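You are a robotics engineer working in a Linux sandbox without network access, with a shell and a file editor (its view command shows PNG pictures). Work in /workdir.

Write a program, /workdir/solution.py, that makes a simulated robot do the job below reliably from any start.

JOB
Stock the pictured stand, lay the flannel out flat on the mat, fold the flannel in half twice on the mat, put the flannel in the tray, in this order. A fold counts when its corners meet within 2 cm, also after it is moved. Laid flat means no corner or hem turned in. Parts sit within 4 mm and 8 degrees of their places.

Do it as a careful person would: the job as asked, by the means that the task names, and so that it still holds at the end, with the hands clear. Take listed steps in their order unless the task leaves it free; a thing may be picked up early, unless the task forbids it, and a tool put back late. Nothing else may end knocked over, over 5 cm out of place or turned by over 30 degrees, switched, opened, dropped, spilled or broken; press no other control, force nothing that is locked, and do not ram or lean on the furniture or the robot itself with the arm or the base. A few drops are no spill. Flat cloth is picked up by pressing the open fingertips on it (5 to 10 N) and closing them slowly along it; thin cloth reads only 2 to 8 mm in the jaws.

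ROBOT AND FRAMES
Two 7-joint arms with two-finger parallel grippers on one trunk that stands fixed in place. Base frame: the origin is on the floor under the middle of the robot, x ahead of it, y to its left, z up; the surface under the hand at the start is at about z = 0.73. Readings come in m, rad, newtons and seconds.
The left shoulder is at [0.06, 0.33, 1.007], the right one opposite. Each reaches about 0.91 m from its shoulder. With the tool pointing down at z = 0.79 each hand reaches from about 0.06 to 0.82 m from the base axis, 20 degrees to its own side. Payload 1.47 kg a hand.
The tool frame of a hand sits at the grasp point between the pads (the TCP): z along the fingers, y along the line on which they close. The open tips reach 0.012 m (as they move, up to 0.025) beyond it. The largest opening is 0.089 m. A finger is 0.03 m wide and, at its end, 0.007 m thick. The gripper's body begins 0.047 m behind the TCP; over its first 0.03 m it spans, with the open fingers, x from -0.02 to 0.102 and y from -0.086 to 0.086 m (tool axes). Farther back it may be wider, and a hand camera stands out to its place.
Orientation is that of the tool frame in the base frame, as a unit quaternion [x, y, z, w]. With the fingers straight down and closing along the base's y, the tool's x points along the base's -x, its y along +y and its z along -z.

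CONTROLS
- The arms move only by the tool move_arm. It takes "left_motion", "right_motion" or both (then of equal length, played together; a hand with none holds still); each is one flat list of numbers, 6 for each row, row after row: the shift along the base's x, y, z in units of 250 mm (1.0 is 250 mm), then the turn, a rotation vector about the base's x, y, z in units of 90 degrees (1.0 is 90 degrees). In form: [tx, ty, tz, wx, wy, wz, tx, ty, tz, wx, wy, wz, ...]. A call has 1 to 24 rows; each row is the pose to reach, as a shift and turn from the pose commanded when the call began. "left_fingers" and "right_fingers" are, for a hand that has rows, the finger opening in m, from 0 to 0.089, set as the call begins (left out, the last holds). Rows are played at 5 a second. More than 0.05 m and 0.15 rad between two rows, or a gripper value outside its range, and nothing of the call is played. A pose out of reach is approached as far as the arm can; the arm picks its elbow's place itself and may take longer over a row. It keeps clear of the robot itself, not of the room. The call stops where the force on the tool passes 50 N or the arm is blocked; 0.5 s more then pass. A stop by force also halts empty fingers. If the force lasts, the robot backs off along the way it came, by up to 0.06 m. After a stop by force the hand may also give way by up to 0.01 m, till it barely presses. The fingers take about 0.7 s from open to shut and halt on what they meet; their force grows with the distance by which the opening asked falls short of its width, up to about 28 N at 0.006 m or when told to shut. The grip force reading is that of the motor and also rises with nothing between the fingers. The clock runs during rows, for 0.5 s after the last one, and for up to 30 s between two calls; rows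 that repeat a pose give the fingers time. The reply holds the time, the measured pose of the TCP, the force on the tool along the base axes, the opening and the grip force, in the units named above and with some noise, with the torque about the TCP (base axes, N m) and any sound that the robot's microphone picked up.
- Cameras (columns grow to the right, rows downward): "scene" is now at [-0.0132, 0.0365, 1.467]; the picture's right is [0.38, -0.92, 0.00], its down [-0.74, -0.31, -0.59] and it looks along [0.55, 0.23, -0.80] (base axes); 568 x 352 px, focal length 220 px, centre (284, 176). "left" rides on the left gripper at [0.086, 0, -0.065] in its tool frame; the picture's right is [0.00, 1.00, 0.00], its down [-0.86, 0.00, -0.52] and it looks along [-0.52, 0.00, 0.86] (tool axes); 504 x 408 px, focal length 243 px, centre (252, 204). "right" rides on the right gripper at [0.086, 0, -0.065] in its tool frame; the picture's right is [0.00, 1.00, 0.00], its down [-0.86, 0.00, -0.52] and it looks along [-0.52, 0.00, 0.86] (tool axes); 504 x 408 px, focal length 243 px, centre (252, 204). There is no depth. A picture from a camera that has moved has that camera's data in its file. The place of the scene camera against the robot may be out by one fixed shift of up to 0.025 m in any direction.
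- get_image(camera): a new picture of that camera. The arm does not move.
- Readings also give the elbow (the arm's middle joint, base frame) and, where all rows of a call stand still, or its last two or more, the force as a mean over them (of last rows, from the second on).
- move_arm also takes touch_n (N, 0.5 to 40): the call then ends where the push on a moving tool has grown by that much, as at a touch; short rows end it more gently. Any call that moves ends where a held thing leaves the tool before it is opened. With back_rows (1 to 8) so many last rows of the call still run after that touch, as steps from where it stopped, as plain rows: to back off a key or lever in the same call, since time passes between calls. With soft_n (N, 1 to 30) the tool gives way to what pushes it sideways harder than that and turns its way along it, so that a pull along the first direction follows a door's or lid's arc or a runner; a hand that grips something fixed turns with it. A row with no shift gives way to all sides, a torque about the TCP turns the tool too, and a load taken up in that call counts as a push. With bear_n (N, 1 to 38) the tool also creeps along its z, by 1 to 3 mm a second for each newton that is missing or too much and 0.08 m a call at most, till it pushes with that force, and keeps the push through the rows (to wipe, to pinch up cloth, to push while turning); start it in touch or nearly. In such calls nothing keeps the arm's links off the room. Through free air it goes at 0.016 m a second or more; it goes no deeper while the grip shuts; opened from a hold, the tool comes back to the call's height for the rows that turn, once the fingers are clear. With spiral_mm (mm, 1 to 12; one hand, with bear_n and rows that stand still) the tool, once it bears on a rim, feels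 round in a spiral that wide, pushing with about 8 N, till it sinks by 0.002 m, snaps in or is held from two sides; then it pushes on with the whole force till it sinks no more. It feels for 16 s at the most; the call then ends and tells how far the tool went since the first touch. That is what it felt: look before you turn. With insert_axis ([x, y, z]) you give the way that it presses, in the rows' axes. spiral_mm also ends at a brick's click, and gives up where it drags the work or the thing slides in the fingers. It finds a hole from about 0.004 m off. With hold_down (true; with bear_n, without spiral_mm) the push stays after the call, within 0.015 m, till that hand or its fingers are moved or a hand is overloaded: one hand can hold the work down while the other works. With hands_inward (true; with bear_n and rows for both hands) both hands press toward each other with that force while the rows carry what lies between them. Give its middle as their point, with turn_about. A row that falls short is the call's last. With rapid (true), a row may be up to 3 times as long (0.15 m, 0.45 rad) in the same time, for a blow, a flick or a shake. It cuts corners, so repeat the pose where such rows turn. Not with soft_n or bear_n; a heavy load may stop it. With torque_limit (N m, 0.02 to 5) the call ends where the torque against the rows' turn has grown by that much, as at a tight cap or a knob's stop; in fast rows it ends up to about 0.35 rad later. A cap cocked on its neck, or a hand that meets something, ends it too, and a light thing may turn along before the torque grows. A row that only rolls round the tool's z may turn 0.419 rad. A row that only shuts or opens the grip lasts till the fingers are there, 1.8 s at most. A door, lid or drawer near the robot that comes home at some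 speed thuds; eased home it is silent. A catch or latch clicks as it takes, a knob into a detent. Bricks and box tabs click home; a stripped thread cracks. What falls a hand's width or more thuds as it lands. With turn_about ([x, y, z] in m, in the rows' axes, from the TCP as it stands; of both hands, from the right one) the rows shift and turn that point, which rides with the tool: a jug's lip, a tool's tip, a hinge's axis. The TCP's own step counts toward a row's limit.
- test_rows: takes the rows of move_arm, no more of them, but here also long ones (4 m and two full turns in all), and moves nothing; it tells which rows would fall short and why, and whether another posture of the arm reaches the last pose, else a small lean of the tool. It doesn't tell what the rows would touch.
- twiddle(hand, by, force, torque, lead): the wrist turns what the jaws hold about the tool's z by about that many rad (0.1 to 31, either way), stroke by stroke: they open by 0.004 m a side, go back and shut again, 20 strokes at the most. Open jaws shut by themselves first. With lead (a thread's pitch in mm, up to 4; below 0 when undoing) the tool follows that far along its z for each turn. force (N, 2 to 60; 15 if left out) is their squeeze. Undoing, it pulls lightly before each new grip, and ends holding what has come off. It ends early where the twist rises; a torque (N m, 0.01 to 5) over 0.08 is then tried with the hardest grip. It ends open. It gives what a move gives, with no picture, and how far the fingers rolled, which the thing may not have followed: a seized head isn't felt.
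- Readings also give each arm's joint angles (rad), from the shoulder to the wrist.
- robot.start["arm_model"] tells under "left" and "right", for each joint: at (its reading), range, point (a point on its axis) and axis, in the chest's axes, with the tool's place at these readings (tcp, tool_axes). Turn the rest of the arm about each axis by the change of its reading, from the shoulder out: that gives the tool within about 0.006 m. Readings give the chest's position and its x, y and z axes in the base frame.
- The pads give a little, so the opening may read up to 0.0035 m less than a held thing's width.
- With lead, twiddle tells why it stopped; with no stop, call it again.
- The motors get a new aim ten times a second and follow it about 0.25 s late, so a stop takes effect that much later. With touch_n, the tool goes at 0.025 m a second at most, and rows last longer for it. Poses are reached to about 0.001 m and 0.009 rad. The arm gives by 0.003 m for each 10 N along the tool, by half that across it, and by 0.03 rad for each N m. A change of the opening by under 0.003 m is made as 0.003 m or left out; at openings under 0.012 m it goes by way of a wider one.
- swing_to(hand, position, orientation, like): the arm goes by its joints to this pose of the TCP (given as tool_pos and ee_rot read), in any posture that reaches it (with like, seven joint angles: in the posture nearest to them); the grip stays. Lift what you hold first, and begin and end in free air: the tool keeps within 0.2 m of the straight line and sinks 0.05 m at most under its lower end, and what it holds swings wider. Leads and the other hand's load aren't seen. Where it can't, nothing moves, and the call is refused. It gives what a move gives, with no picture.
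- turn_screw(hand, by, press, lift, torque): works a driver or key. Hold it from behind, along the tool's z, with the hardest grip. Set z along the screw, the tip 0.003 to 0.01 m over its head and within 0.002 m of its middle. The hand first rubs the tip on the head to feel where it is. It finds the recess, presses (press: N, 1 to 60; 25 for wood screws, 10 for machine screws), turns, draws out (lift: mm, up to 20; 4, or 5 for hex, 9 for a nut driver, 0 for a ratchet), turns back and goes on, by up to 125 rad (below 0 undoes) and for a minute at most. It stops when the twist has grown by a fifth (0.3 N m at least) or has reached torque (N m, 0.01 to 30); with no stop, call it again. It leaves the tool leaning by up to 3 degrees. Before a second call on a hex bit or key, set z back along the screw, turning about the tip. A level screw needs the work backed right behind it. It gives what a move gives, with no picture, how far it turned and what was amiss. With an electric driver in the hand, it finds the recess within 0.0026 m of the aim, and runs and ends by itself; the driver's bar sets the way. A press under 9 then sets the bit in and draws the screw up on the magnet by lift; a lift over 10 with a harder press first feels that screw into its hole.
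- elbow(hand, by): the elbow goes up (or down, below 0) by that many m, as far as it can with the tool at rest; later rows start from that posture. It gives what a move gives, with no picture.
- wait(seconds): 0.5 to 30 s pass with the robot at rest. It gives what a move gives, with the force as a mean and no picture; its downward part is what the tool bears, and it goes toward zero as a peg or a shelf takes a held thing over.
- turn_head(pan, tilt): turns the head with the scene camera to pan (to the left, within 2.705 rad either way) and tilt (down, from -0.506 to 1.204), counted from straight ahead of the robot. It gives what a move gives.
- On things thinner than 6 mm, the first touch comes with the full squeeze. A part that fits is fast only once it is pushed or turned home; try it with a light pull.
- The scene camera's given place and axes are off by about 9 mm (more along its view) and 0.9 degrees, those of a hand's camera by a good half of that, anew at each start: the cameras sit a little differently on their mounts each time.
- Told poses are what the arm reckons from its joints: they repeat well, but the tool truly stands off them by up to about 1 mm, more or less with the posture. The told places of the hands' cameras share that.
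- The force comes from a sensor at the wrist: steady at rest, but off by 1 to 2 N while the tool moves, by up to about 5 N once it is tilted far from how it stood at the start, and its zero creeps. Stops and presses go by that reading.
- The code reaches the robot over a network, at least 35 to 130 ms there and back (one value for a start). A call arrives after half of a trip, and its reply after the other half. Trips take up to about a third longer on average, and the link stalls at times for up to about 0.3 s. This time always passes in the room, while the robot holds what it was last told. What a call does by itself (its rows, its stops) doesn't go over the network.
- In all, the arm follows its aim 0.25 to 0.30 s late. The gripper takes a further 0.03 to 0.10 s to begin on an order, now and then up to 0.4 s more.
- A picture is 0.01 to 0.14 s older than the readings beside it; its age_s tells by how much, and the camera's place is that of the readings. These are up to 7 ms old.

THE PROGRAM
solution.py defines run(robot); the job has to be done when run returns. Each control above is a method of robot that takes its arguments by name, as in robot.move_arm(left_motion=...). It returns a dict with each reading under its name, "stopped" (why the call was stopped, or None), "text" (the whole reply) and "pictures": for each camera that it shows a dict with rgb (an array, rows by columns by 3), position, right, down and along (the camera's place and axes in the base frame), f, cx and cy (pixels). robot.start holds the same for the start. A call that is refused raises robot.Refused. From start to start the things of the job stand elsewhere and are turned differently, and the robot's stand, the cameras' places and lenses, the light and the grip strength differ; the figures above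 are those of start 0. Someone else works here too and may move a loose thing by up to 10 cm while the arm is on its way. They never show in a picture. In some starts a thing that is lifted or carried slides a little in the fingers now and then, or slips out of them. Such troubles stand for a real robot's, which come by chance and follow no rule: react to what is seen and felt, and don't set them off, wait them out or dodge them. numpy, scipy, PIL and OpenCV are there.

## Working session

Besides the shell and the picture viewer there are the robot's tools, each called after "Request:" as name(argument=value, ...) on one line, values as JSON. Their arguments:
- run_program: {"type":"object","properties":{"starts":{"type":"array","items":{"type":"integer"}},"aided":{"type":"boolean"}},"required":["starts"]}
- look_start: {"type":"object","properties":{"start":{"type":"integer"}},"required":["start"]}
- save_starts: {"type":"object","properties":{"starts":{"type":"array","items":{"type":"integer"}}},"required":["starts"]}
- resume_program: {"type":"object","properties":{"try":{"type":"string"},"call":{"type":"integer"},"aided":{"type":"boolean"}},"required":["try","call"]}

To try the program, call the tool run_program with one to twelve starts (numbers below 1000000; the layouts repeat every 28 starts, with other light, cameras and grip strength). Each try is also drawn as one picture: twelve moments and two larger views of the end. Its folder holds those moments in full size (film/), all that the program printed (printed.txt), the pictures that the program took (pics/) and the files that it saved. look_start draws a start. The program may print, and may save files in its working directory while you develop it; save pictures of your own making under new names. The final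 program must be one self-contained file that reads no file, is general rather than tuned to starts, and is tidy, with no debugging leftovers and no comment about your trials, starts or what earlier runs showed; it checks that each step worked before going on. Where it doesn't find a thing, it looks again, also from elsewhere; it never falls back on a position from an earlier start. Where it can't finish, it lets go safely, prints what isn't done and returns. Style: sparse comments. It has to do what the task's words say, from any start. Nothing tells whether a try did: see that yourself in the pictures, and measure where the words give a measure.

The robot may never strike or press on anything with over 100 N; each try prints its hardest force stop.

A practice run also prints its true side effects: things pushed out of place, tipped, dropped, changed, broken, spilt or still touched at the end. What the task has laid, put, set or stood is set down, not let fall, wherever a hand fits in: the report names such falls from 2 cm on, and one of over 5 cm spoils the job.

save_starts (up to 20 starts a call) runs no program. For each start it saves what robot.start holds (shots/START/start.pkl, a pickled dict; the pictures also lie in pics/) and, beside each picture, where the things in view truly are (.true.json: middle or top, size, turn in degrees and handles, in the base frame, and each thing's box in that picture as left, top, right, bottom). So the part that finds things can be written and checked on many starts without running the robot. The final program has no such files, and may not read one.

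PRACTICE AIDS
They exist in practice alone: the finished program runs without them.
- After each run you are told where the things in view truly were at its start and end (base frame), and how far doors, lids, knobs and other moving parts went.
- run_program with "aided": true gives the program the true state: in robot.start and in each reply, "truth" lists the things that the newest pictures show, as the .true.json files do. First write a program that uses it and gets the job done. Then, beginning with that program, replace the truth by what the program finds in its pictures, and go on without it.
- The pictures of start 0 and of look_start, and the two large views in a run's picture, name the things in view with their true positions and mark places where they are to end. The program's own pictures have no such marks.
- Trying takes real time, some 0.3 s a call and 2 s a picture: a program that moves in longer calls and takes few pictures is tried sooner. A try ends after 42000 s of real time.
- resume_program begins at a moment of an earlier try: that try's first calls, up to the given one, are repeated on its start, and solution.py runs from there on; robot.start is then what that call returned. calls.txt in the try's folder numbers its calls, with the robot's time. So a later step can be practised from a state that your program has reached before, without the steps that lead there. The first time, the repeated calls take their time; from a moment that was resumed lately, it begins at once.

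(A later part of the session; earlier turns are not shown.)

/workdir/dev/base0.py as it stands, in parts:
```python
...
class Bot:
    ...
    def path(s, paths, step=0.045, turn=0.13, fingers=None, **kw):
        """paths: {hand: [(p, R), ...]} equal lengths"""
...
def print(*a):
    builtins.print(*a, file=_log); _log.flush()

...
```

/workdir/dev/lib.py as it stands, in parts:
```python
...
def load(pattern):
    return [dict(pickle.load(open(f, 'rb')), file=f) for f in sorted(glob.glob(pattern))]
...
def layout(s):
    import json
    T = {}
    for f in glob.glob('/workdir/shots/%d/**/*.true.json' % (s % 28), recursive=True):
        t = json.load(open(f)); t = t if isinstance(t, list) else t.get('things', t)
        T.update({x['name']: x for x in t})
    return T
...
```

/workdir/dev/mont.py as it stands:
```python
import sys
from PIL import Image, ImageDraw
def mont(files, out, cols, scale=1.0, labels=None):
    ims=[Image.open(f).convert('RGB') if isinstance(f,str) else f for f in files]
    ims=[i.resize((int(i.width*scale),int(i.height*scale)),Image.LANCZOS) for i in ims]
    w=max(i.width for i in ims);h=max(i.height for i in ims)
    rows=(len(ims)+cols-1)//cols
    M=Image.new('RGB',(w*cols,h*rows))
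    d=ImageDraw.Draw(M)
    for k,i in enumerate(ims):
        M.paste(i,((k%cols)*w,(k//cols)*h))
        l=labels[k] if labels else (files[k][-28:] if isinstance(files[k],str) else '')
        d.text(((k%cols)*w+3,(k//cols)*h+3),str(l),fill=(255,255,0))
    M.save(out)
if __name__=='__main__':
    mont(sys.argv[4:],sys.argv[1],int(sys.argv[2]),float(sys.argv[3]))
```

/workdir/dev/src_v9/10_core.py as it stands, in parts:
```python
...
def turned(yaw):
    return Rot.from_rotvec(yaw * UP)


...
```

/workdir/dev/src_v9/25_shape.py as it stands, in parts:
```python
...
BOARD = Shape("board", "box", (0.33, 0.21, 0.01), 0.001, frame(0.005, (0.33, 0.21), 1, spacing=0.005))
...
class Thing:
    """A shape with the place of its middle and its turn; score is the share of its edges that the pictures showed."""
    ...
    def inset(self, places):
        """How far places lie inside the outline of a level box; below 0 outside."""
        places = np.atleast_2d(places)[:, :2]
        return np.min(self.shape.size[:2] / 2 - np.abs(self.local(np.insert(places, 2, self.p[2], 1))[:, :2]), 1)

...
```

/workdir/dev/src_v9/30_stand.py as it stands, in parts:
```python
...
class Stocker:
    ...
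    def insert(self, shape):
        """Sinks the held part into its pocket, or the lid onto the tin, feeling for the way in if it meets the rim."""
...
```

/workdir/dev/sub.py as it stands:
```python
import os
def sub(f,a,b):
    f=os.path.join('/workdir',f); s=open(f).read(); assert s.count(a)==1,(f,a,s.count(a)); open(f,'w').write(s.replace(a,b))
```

Request:
resume_program(try="060_start443", call=221, aided=true)

```text
start 443: the program ran to its end; ended at 351 s after 22 calls; force stops 0; side effects: none; picture: runs/061_start443/film.png
truly, at the start (base frame, m): polishing stand middle [0.568, 0.613, 0.751], turned -121.0 degrees; wax tin middle [0.424, 0.594, 0.756], turned -88.0 degrees; rouge bar middle [0.511, 0.458, 0.767], turned -78.0 degrees; wax tin lid middle [0.414, 0.446, 0.745], turned 60.0 degrees; flannel middle [0.475, 0.246, 0.749], its own corners [[0.331, 0.265, 0.745], [0.385, 0.204, 0.731], [0.553, 0.174, 0.731], [0.542, 0.38, 0.731]], 28% lying open; mat top [0.45, 0.195, 0.73], turned -90.0 degrees; cloth tray top [0.397, -0.074, 0.734], turned -59.0 degrees; polishing board middle [0.43, 0.544, 0.735], turned -88.0 degrees; tray middle [0.397, -0.074, 0.741], turned -59.0 degrees; leaflet middle [0.807, 0.265, 0.863], turned -99.0 degrees
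truly, at the end (base frame, m): polishing stand middle [0.52, 0.576, 0.751], turned -132.0 degrees; wax tin middle [0.424, 0.594, 0.756], turned -88.0 degrees; buffing block middle [0.254, 0.454, 0.756], turned -148.0 degrees; rouge bar middle [0.511, 0.458, 0.767], turned -78.0 degrees; wax tin lid middle [0.414, 0.446, 0.745], turned 60.0 degrees; flannel middle [0.37, 0.16, 0.734], its own corners [[0.439, 0.07, 0.741], [0.399, 0.091, 0.731], [0.441, 0.072, 0.732], [0.443, 0.078, 0.733]], 26% lying open; mat top [0.45, 0.195, 0.73], turned -90.0 degrees; tray middle [0.401, -0.115, 0.741], turned -82.0 degrees; polishing board middle [0.43, 0.544, 0.735], turned -88.0 degrees
high   tips z179 F-0.3,0.3 dx [  2  -8 -11 -31] dz [136 143 146 122] rel x [ 10   0  -3 -23] y [-9  0 -6 -4] z [43 36 33 57] A36
a      tips z148 F-0.3,0.6 dx [ 11   1  -1 -25] dz [137 144 147 125] rel x [ 10   0  -2 -26] y [-9  0 -7 -4] z [11  4  1 23] A38
b      tips z118 F0.0,0.5 dx [54 57 53  3] dz [116 117 117 117] rel x [ -3   0  -4 -54] y [-8  0 -5  8] z [2 1 1 1] A55
c      tips z85 F-0.1,0.6 dx [ 97 100  96  48] dz [80 84 84 84] rel x [ -3   0  -4 -52] y [-8  0 -5 11] z [5 1 1 1] A53
d      tips z50 F0.2,0.5 dx [114 116 113  70] dz [39 48 47 49] rel x [ -2   0  -3 -46] y [-7  0 -5 10] z [11  2  3  1] A48
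e      tips z26 F0.0,0.4 dx [124 127 124  82] dz [16 24 25 25] rel x [ -3   0  -3 -45] y [-8  0 -5 11] z [10  2  1  1] A47
f      tips z18 F0.2,0.7 dx [126 128 127  84] dz [ 8 16 17 17] rel x [ -2   0  -1 -44] y [-8  0 -5 11] z [10  2  1  1] A47
high2  tips z180 F-0.3,0.3 dx [  0  -9 -12 -34] dz [137 145 147 116] rel x [  9   0  -3 -25] y [-9  0 -8  3] z [43 35 33 64] A42
down2  tips z14 F2.7,6.4 dx [124 128 126  86] dz [ 3 11 13 13] rel x [ -4   0  -2 -42] y [-8  0 -5 14] z [11  3  1  1] A45
free   tips z59 F-0.3,0.5 dx [138 142 140  98] dz [48 56 57 58] rel x [ -4   0  -2 -44] y [-8  0 -6 13] z [11  3  2  1] A46
```

```bash
cd /workdir; cat dev/t_mock7.py; cat src/45_room.py
```

```text
import sys; sys.path.insert(0,'/workdir/dev')
from t_mock import *
G=Folder.spot.__globals__
G.update(START=392+int(sys.argv[2]),TRUTH={'flannel':{'own_corners':np.zeros((4,3)),'lies_open':1,'top_z':0}},builtins=builtins,errors=None)
exec(open('/workdir/dev/nest.py').read()+open('/workdir/dev/'+sys.argv[3]).read().replace('class Capped(Spy)','class Capped').replace('_run = run',''),G)
G['BASE'].update(order=[0,1,2,3],c=np.zeros((4,3)))
f,m=folder_on(int(sys.argv[1])); mat=f.bench[MAT].p[:2]
def go(name,poly,fn=None):
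    m.poly=poly; f.place=poly.mean(0); o=f.look(); t=m.t; c=time.time()
    r=fn(f,o) if fn else getattr(f,name)(o); f.let_go(); builtins.print(name,r,'%.0f s, %.1f cpu'%(m.t-t,time.time()-c),G['LINE']); G['LINE'].clear()
m.log=[]
go('second_fold',Box(mat,0,.335,.17).box)
go('extra',Box(mat-[.05,.05],0,.17,.17).box,G['extra_views'])
go('stow',Box(mat-[.05,.05],0,.17,.17).box)

# ---------------------------------------------------------------- making room on the mat

def footprint(thing):
    return thing.point(grid(np.linspace(-1, 1, 9), np.linspace(-1, 1, 9), [0]) * thing.shape.size / 2)


def shifted(thing, shift, turn):
    return Thing(thing.shape, thing.p + vec(shift, 0), turned(turn) * thing.rot)


def tray_heading(tray):
    """The one of the tray's two ways along which the wrists can lay the flannel in."""
    return wrap(tray.yaw, -0.25, PI / 2)


class Clearer:
    """Slides the tray and the leaflet off the mat, by less than would put them out of place."""
    MOST_SHIFT = 0.042

    def __init__(self, bench):
        self.bench, self.rig = bench, bench.rig

    def find_tray(self):
        bench, place = self.bench, self.bench[TRAY].p
        for attempt in range(4):
            views = [bench.view_of("right", place, 0.33 + 0.03 * attempt, yaw - attempt, 0.15) for yaw in (-1.6, -0.5)[:1 + (attempt > 0)]]
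            tray = find_level(TRAY, views, place, np.arange(0, PI / 2, 0.04))
            dbg("tray", tray.score, against_truth(tray))
            if tray.score > 0.4 and norm(tray.p - place) < 0.04:
                return bench.note(tray)
            place = tray.p if tray.score > 0.3 else place
        return bench[TRAY]

    def check_leaflet(self, goal):
        bench, front = self.bench, goal.point([-0.12, 0, 0])[:2]
        bench.park("right")
        leaflet = find_leaflet([bench.view_of("left", front + [0, y], 0.34, -PI / 2, 0.1) for y in (-0.08, 0.08)], goal)
        dbg("leaflet", leaflet.score, against_truth(leaflet), leaflet.p, leaflet.yaw, "goal", goal.p, goal.yaw)
        if leaflet.score > 0.2:
            bench.note(leaflet)

    def tray_goal(self, tray):
        """Where the tray is least in the way and well turned; None if it is good enough where it is."""
        def cost(place):
            hull = footprint(place)
            crowding = max(0, self.bench[MAT].inset(hull).max()) + max(0, 0.01 - self.bench[LEAFLET].distance(hull).min())
            return crowding + 0.2 * max(0, abs(tray_heading(place) + 0.25) - 0.4)

        goals = [(shifted(tray, (0, -shift), turn), 0.1 * shift + 0.01 * abs(turn))
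                 for shift, turn in grid(np.linspace(0, self.MOST_SHIFT, 5), np.linspace(-0.4, 0.4, 17))]
        goal = min(goals, key=lambda option: cost(option[0]) + option[1])[0]
        return goal if cost(goal) < cost(tray) - 0.012 else None

    def slide_tray(self, tray, goal):
        """Takes the tray by its rim and slides it."""
        rig, bench, options = self.rig, self.bench, []
        for side, flip in grid(np.arange(4) * PI / 2, (-PI / 2, PI / 2)):
            rim = vec(heading(side) * (TRAY.size[0] / 2 - 0.003), -0.001)
            yaw = wrap(tray.yaw + side + flip, azimuth("right", tray.point(rim)) - PI)
            poses = [Pose.by_point(place.point(rim), yaw + wrap(place.yaw - tray.yaw)) for place in (tray, goal)]
            if all(within_reach("right", pose) and bench.hand_room(pose, 0.04, 0, skip=[TRAY]) > 0 for pose in poses):
                options.append((heading(tray.yaw + side) @ [0.3, 1] + 0.1 * abs(yaw - rig.aim["right"].yaw), poses))
        if not options:
            return
        start, end = min(options, key=lambda option: option[0])[1]
        if not bench.travel("right", start.moved(0.04 * UP), fingers=0.035):
            return
        seen = fit(tray, [rig.look("right")], (6, 4, 3, 2), LEVEL)
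        dbg("tray again", seen.score, seen.p - tray.p, "goal", goal.p - tray.p, goal.yaw - tray.yaw)
        if seen.score > 0.3 and norm(seen.p - tray.p) < 0.008 and rig.go("right", start, step=0.005, rest=1, touch_n=6):
            rig.stay("right", 2, fingers=0.014)
            rig.stay("right", 2, fingers=0)
            dbg("tray grip", rig.gap("right"), rig.force("right"))
            if rig.gap("right") > 0.001:
                rig.go("right", end, step=0.004, rest=2, touch_n=15)
            dbg("tray slid", rig.gap("right"), rig.force("right"), rig.pose("right").p - end.p)
            rig.stay("right", 3, fingers=0.03)
        rig.go("right", rig.pose("right").moved(0.05 * UP), step=0.02, rest=1)

    def pusher(self, hand, start, end):
        """Poses before and after a push on the leaflet's front in which only the fingertips touch it."""
        bench, way = self.bench, heading(self.bench[LEAFLET].yaw)
        body = hand_points(0.0, 0.0)[hand_points(0.0, 0.0)[:, 2] < -0.03]
        for lean, turn in sorted(grid((0.2, 0.35, 0.5), np.arange(-1.6, 1.7, 0.4)), key=lambda pair: pair[0] + 0.2 * abs(pair[1])):
            yaw = wrap(angle_of(way) + turn, azimuth(hand, start) - PI)
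            tips = vec(way, 0) * (0.015 * abs(np.cos(turn)) + 0.007 * abs(np.sin(turn)))
            before, touching, after = (Pose.by_point(place - tips, yaw, lean * way) for place in (start - vec(0.02 * way, 0), start, end))
            if within_reach(hand, before) and within_reach(hand, after) and bench.room(touching.point(body)) > 0:
                return before, after
        return None

    def push_leaflet(self):
        """Pushes the leaflet back and square with the fingertips of both hands, low on its front."""
        rig, bench, leaflet = self.rig, self.bench, self.bench[LEAFLET]
        if bench[MAT].inset(footprint(leaflet)).max() < 0.003:
            return
        turn = np.clip(-leaflet.yaw, -0.3, 0.3)
        goal = shifted(leaflet, 0.034 * heading(leaflet.yaw + turn / 2), turn)
        pushes = {hand: self.pusher(hand, *(place.point([-0.0855, side, -0.1025]) for place in (leaflet, goal)))
                  for hand, side in zip(HANDS, (0.13, -0.13))}
        dbg("pushes", [push and (push[0].p, push[0].yaw, push[0].lean) for push in pushes.values()])
        if all(pushes.values()) and all(bench.travel(hand, pushes[hand][0], fingers=0) for hand in HANDS):
            rig.move({hand: [pushes[hand][1]] for hand in HANDS}, step=0.004, rest=1, touch_n=18)
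            dbg("pushed", rig.now["stopped"], rig.force("left"), rig.force("right"))
            rig.move({hand: [rig.aim[hand].moved([-0.03, 0, 0.08])] for hand in HANDS}, step=0.02)
            self.check_leaflet(goal)

    def run(self):
        self.bench.park("left")
        for _ in range(2):
            tray = self.find_tray()
            goal = self.tray_goal(tray)
            if goal is None:
                break
            self.slide_tray(tray, goal)
            after = self.find_tray()
            if norm(after.p - tray.p) > 0.004 or abs(wrap(after.yaw - tray.yaw, 0, PI / 2)) > 0.05:
                break
        self.push_leaflet()
```

```bash
cd /workdir; cat dev/t_mock.py; grep -h "^plan" runs/060_*/log.txt | cut -c1-230 | head -12
```

```text
"""Runs the cloth steps on a kinematic mock robot that draws a purple polygon."""
import sys; sys.path.insert(0,'/workdir/dev')
from t_plan import *
class Mock:
    class Refused(Exception): pass
    def __init__(s):
        s.p={'left':Pose((.36,.52,.95),-1.8),'right':Pose((.33,-.17,.95),-1.6)}; s.g={h:OPEN for h in HANDS}; s.t=0; s.poly=None; s.cloth=.0042; s.log=[]; s.start=s.state()
    def state(s,f=0):
        r={'t':s.t,'stopped':None,'text':'every row is in reach'}
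        for h in HANDS:
            w=s.p[h].yaw-azimuth(h,s.p[h].p)+PI
            r.update({h+'_tool_pos':s.p[h].p,h+'_ee_rot':s.p[h].rot.as_quat(),h+'_wrist_force':[0,0,f],h+'_finger_gap':s.g[h],h+'_joint angles':[0,0,0,0,0,0,w if h=='left' else -w],h+'_elbow':SHOULDER[h]})
        return r
    def move_arm(s,**k):
        for h in HANDS:
            if h+'_motion' in k:
                rows=np.reshape(k[h+'_motion'],(-1,6)); assert len(rows)<=24
                d=np.diff(np.vstack([np.zeros(6),rows]),axis=0); assert norm(d[:,:3]).max()*.25<=.0501,d
                s.p[h]=Pose.of(s.p[h].p+.25*rows[-1,:3],Rot.from_rotvec(rows[-1,3:]*PI/2)*s.p[h].rot,s.p[h].yaw+rows[-1,5]*PI/2); n=len(rows)
                if h+'_fingers' in k: s.g[h]=max(k[h+'_fingers'],s.cloth)
                s.log.append((h,s.p[h].point([0,0,.0255]).round(3),s.g[h]))
        s.t+=n*.2+.6
        return s.state(k.get('bear_n',0))
    def test_rows(s,**k): return s.state()
    def get_image(s,camera):
        P=s.p[camera]; ax=P.rot.as_matrix()@CAMERA_AXES
        pic=dict(rgb=np.full((408,504,3),90,np.uint8),position=P.point(CAMERA_MOUNT),right=ax[:,0],down=ax[:,1],along=ax[:,2],f=243,cx=252,cy=204)
        v=View(pic,np.zeros(6)); pl=v.on_plane(np.indices((408,504))[::-1].transpose(1,2,0),.732)[...,:2]
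        m=np.all([(pl-a)@left_of(b-a)>0 for a,b in zip(s.poly,np.roll(s.poly,-1,0))],0); pic['rgb'][m]=(140,80,170)
        return {'pictures':{camera:pic}}
def folder_on(s):
    b=cleared(s); m=Mock(); b.rig=Rig(m); b.lowest=TABLE+.13; Clearer.find_tray=lambda self: self.bench[TRAY]
    return Folder(b),m
if __name__=='__main__':
    f,m=folder_on(int(sys.argv[1])); mat=f.bench[MAT].p[:2]; tray=f.bench[TRAY]
    def go(name,poly,check=None):
        m.poly=poly; f.place=poly.mean(0); o=f.look(); t=m.t; c=time.time()
        ok=check and getattr(f,check)(o); r=getattr(f,name)(o); f.let_go(); builtins.print(name,ok,r,'%.0f s, %.1f cpu'%(m.t-t,time.time()-c))
    go('spread',Box(mat,0.1,.3,.25).box); go('draw',Box(mat-[0,.2],0.1,.2,.15).box)
    go('first_fold',Box(mat,0,.335,.335).box,'is_flat'); go('second_fold',Box(mat,0,.335,.17).box,'is_strip')
    go('even_out',Box(mat-[.05,.05],0,.17,.17).box,'is_packet'); go('stow',Box(mat-[.05,.05],0,.17,.17).box)
    go('spread',Box(tray.p[:2],tray_heading(tray),.17,.17).box,'is_stowed')
    for z,xy in ((.02,(.2,.1)),(.02,tray.p[:2]),(.3,(.4,.2))):
        f.rig.go('right',Pose.by_point(vec(xy,TABLE+z),-1.6),fingers=0); f.holding={'right':Pinch.across('right',vec(xy),vec(0,1),vec(1,0),HEM,0)}; m.log=[]; f.let_go(); builtins.print([l[1].tolist() for l in m.log if l[0]=='right'])
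plan 0.01 Spot(middle=array([0.4991, 0.1964]), way=array([0., 1.]), run_up=0.11) [(array([0.6476, 0.1966]), np.float64(-3.2)), (array([0.3118, 0.2171]), np.float64(-0.06))]
plan 0.01 Spot(middle=array([0.4233, 0.1593]), way=array([-1.,  0.]), run_up=0.11) [(array([0.5009, 0.2772]), np.float64(-1.57)), (array([0.5016, 0.1076]), np.float64(-4.71))]
plan 0.01 Spot(middle=array([ 0.448 , -0.1298]), way=array([-0.999 ,  0.0442]), run_up=0.08) [(array([0.337, 0.244]), np.float64(-1.65)), (array([0.3239, 0.0756]), np.float64(-4.79))]
plan 0.0 Spot(middle=array([0.4504, 0.2083]), way=array([0., 1.]), run_up=0.11) [(array([0.6115, 0.2103]), np.float64(-3.14)), (array([0.2743, 0.2101]), np.float64(0.0))]
plan 0.0 Spot(middle=array([0.3898, 0.1588]), way=array([-1.,  0.]), run_up=0.11) [(array([0.4524, 0.2923]), np.float64(-1.59)), (array([0.4489, 0.122 ]), np.float64(-4.73))]
plan 0.0 Spot(middle=array([ 0.4166, -0.1132]), way=array([-1.    , -0.0061]), run_up=0.08) [(array([0.3044, 0.2378]), np.float64(-1.62)), (array([0.2958, 0.0672]), np.float64(-4.76))]
plan 0.0 Spot(middle=array([0.4366, 0.1838]), way=array([0., 1.]), run_up=0.11) [(array([0.5975, 0.2081]), np.float64(-3.15)), (array([0.2628, 0.2105]), np.float64(-0.01))]
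plan 0.0 Spot(middle=array([0.3749, 0.159 ]), way=array([-1.,  0.]), run_up=0.11) [(array([0.4381, 0.2654]), np.float64(-1.56)), (array([0.4393, 0.0958]), np.float64(-4.7))]
plan 0.0 Spot(middle=array([ 0.4384, -0.135 ]), way=array([-1.    , -0.0086]), run_up=0.08) [(array([0.2901, 0.2457]), np.float64(-1.66)), (array([0.275 , 0.0785]), np.float64(-4.8))]
plan 0.0 Spot(middle=array([0.4264, 0.1712]), way=array([0., 1.]), run_up=0.11) [(array([0.5944, 0.1994]), np.float64(-3.15)), (array([0.258 , 0.2016]), np.float64(-0.01))]
plan 0.0 Spot(middle=array([0.3892, 0.1588]), way=array([-1.,  0.]), run_up=0.11) [(array([0.4275, 0.2528]), np.float64(-1.58)), (array([0.4265, 0.0817]), np.float64(-4.72))]
plan 0.04 Spot(middle=array([ 0.406, -0.174]), way=array([-0.9299,  0.3678]), run_up=0.08) [(array([0.3067, 0.2385]), np.float64(-1.55)), (array([0.3101, 0.0692]), np.float64(-4.69))]
```

```bash
cd /workdir; cat > dev/q3.py <<'EOF'
import sys; sys.path.insert(0,'/workdir/dev')
from lib import *
for run in sys.argv[1:]:
  for d in sorted(glob.glob('/workdir/runs/%s_*'%run)):
    files=sorted(glob.glob(d+'/p*.pkl'),key=lambda f:int(f.split('/p')[-1].split('_')[0])); T=layout(int(d.split('start')[-1]))
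    b=T['polishing board']; board=Thing(BOARD,np.array(b['centre']),turned(np.radians(b['yaw']+90)))
    out=[]; armed=False
    for f in files:
        if 'dbghang' in f: armed=True
        if 'dbghigh' in f: out.append('F') if (not out or out[-1]!='F') else None
        if armed and 'view_of' in f:
            p=pickle.load(open(f,'rb')); t=p['truth'].get('flannel')
            if not t: continue
            armed=False; c=np.array(t['own_corners']); o=[int(np.argmax(c @ w)) for w in ([1, -1, 0], [1, 1, 0], [-1, 1, 0], [-1, -1, 0])]
            z=np.round((c[o,2]-.73-.01*(board.inset(c[o,:2])>0))*1000).astype(int)
            out.append('%s o%.2f %s'%(''.join(map(str,o)),t['lies_open'],','.join(map(str,z))))
    print(d[-3:],' | '.join(out))
EOF
python3 dev/q3.py 060 058 050
```

```text
420 1230 o0.86 13,1,1,3 | 1230 o0.92 12,1,1,10 | 0321 o1.00 2,10,12,3 | 1230 o1.00 9,1,1,10 | 0321 o1.00 1,5,11,9 | F
421 1230 o0.86 1,1,6,1 | 3210 o0.99 14,1,15,12 | 0123 o0.98 1,1,9,5 | FTraceback (most recent call last):
  File "/workdir/dev/q3.py", line 6, in <module>
    b=T['polishing board']; board=Thing(BOARD,np.array(b['centre']),turned(np.radians(b['yaw']+90)))
      ~^^^^^^^^^^^^^^^^^^^
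KeyError: 'polishing board'
```

```bash
cd /workdir; python3 - <<'EOF'
import sys; sys.path.insert(0,'dev')
from sub import sub
sub('dev/q3.py',"    b=T['polishing board']","    for f in files[:12]: T.update(pickle.load(open(f,'rb'))['truth'])\n    b=T['polishing board']")
EOF
python3 dev/q3.py 060 058 050
```

```text
420 1230 o0.86 13,1,1,3 | 1230 o0.92 12,1,1,10 | 0321 o1.00 2,10,12,3 | 1230 o1.00 9,1,1,10 | 0321 o1.00 1,5,11,9 | F
421 1230 o0.86 1,1,6,1 | 3210 o0.99 14,1,15,12 | 0123 o0.98 1,1,9,5 | F
422 1230 o0.98 5,1,1,1 | 0321 o0.98 1,11,11,9 | F
425 1230 o0.98 4,1,1,3 | 0321 o0.99 1,11,11,9 | F
426 1230 o0.86 4,1,1,1 | 3210 o0.96 12,4,28,10 | 0123 o1.00 1,17,6,4 | F
428 1230 o0.82 5,1,1,1 | 3210 o1.00 12,5,10,8 | 0123 o1.00 1,2,1,5 | 3210 o1.00 11,9,15,15 | F
429 1230 o0.63 4,2,-8,13 | 0321 o0.95 3,12,8,12 | 1230 o0.97 10,5,1,6 | 0321 o1.00 1,10,11,1 | F
431 1230 o0.76 8,1,2,1 | 3210 o1.00 4,1,9,10 | F
435 1230 o0.83 9,1,31,1 | 3210 o0.98 1,1,9,9 | F
438 1230 o0.73 4,1,13,1 | 0321 o1.00 1,6,10,1 | F
440 1230 o0.85 1,1,1,2 | 0321 o0.88 1,11,7,18 | 1230 o0.98 13,3,8,13 | 0321 o1.00 1,5,9,1 | 1230 o1.00 12,1,8,15 | 0321 o1.00 1,4,12,1 | F
443 1230 o0.96 5,1,1,1 | 0321 o0.99 1,11,13,15 | F
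392 1230 o0.76 11,1,1,1 | 0321 o0.99 3,11,11,1 | F | 0112 o0.45 3,11,11,4 | 1120 o0.54 10,10,1,1 | 1120 o0.54 10,10,1,-4 | 3210 o0.98 1,6,1,7 | F
393 1230 o0.87 6,1,1,1 | 3210 o1.00 11,1,9,11 | 0123 o1.00 1,2,11,2 | F | 0113 o0.32 3,12,12,2 | 3310 o0.61 11,11,1,12 | 1230 o1.00 2,1,9,7 | F
394 1230 o0.98 5,1,1,1 | 0321 o0.99 1,11,10,1 | F | 2130 o0.21 12,12,25,22 | 0311 o0.25 4,1,1,1 | 1130 o0.36 23,23,10,1 | 0213 o0.47 2,9,23,29
397 1230 o0.98 4,1,1,1 | 0321 o1.00 1,12,10,9 | F | 3312 o0.61 1,1,4,1 | 1032 o0.96 7,1,12,18 | 0321 o0.96 1,13,1,11
398 1230 o0.85 1,1,1,1 | 3210 o0.96 18,1,17,10 | 0123 o0.98 1,16,9,1 | F | 3210 o0.56 9,1,25,12 | 2103 o0.99 1,1,2,13 | F
399 1230 o0.84 1,1,1,1 | 1230 o0.84 1,1,1,1 | 1230 o0.94 1,1,1,1 | 1230 o0.99 15,1,2,5 | 0321 o0.99 5,11,10,2 | 1230 o1.00 6,1,1,5 | F | 0031 o0.29 1,1,1,1
400 1230 o0.89 6,1,1,1 | 3210 o0.99 18,1,9,10 | 0123 o1.00 1,3,8,1 | F | 0310 o0.24 2,16,7,2 | 1031 o0.42 1,1,12,1 | 2301 o0.70 5,1,28,15 | 3012 o0.96 1,1,17,5 | 3012 o1.00 1,1,19,9 | 3012 o0.97 2,1,22,10
407 1230 o0.86 9,1,7,1 | 3210 o1.00 7,7,8,9 | F | 0133 o0.62 1,13,6,6 | 2103 o0.99 9,8,12,6 | F
408 1230 o0.81 5,1,-22,1 | 3210 o1.00 13,1,1,12 | 0123 o1.00 1,4,9,5 | F | 2310 o0.51 10,1,18,7 | 0112 o0.52 1,11,11,6 | 0012 o0.54 1,1,16,2 | 2102 o0.64 14,1,24,14
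412 1230 o0.85 7,1,8,1 | 3210 o0.99 14,1,10,10 | 0123 o1.00 1,3,8,5 | F | 0123 o0.89 1,1,8,14 | 0123 o0.90 1,1,8,5 | 3210 o1.00 2,1,12,10 | F
415 1230 o0.98 11,1,1,1 | 0321 o1.00 1,8,12,8 | F | 3110 o0.37 13,1,1,25 | 3320 o0.43 5,5,12,9 | 1320 o0.41 1,9,4,1 | 1120 o0.42 1,1,16,1
418 1230 o0.65 14,2,2,18 | 1021 o0.34 14,5,16,14 | 0331 o0.63 6,1,1,1 | 1230 o0.99 11,1,12,12 | 0321 o1.00 5,1,11,10 | F | 1130 o0.37 17,17,7,9
364 1230 o0.86 12,1,1,1 | 0321 o1.00 1,10,12,1 | F | 2130 o0.27 2,28,10,1
365 1230 o0.81 1,1,7,1 | 3210 o0.98 1,1,1,10 | 0123 o0.99 1,11,10,14 | 2103 o0.99 1,1,4,10 | 0123 o0.98 1,11,9,11 | 1230 o0.99 11,4,1,1 | 0321 o1.00 12,12,12,1 | 1230 o1.00 10,1,3,1 | F
367 1230 o0.82 4,1,-9,1 | 0321 o1.00 1,21,12,10 | 3210 o0.99 21,6,2,1 | 0123 o1.00 3,10,8,1 | 1230 o0.99 7,3,1,1 | 0321 o0.99 11,20,14,11 | 2301 o0.98 1,1,10,17
368 1230 o0.89 6,1,1,1 | 1230 o1.00 7,1,1,1 | 3210 o1.00 12,1,5,11 | 0123 o1.00 1,5,9,10 | F
369 1230 o0.98 4,1,1,1 | 0321 o1.00 1,11,11,10 | F | 0120 o0.32 2,1,8,2 | 1230 o0.70 1,10,8,1 | 0120 o0.71 1,1,4,1
370 1230 o0.92 8,1,1,1 | 3210 o0.98 15,1,9,10 | 0123 o0.98 1,3,7,1 | 3210 o0.99 13,1,9,9 | 0123 o0.99 1,2,7,1 | 3210 o0.99 13,1,10,10 | F
371 1230 o0.76 4,1,1,3 | 0321 o1.00 1,11,10,1 | F | 1200 o0.66 10,9,14,14 | 3210 o0.99 9,5,5,6 | 0123 o1.00 4,10,11,10 | F
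372 1230 o0.44 6,1,1,27 | 0321 o0.61 27,1,16,8 | 1230 o0.82 8,1,23,1 | 1230 o0.97 9,1,1,1 | 0321 o0.99 6,18,11,4 | F | 2201 o0.59 1,1,1,12 | 0321 o1.00 3,12,13,1 | 3210 o1.00 12,9,1,1 | 0123 o1.00 5,10,10,1
374 1032 o0.97 1,1,11,3 | 1032 o0.99 1,1,10,2 | F
383 2301 o0.44 6,4,3,4 | 2301 o0.87 1,4,3,8 | 0321 o0.99 2,1,11,1 | 2301 o0.98 1,3,7,12 | F | 1031 o0.37 1,1,1,1 | 2001 o0.42 1,2,2,3
384 1230 o0.81 8,1,12,1 | 3210 o1.00 2,1,9,1 | F | 0120 o0.72 31,1,1,31 | 0120 o0.71 36,1,2,36 | 3210 o0.87 1,1,2,7
391 1032 o0.66 33,1,1,3 | 2301 o0.69 1,1,8,-11 | 1230 o0.99 1,2,1,1 | F | 2331 o0.58 4,5,5,23
```

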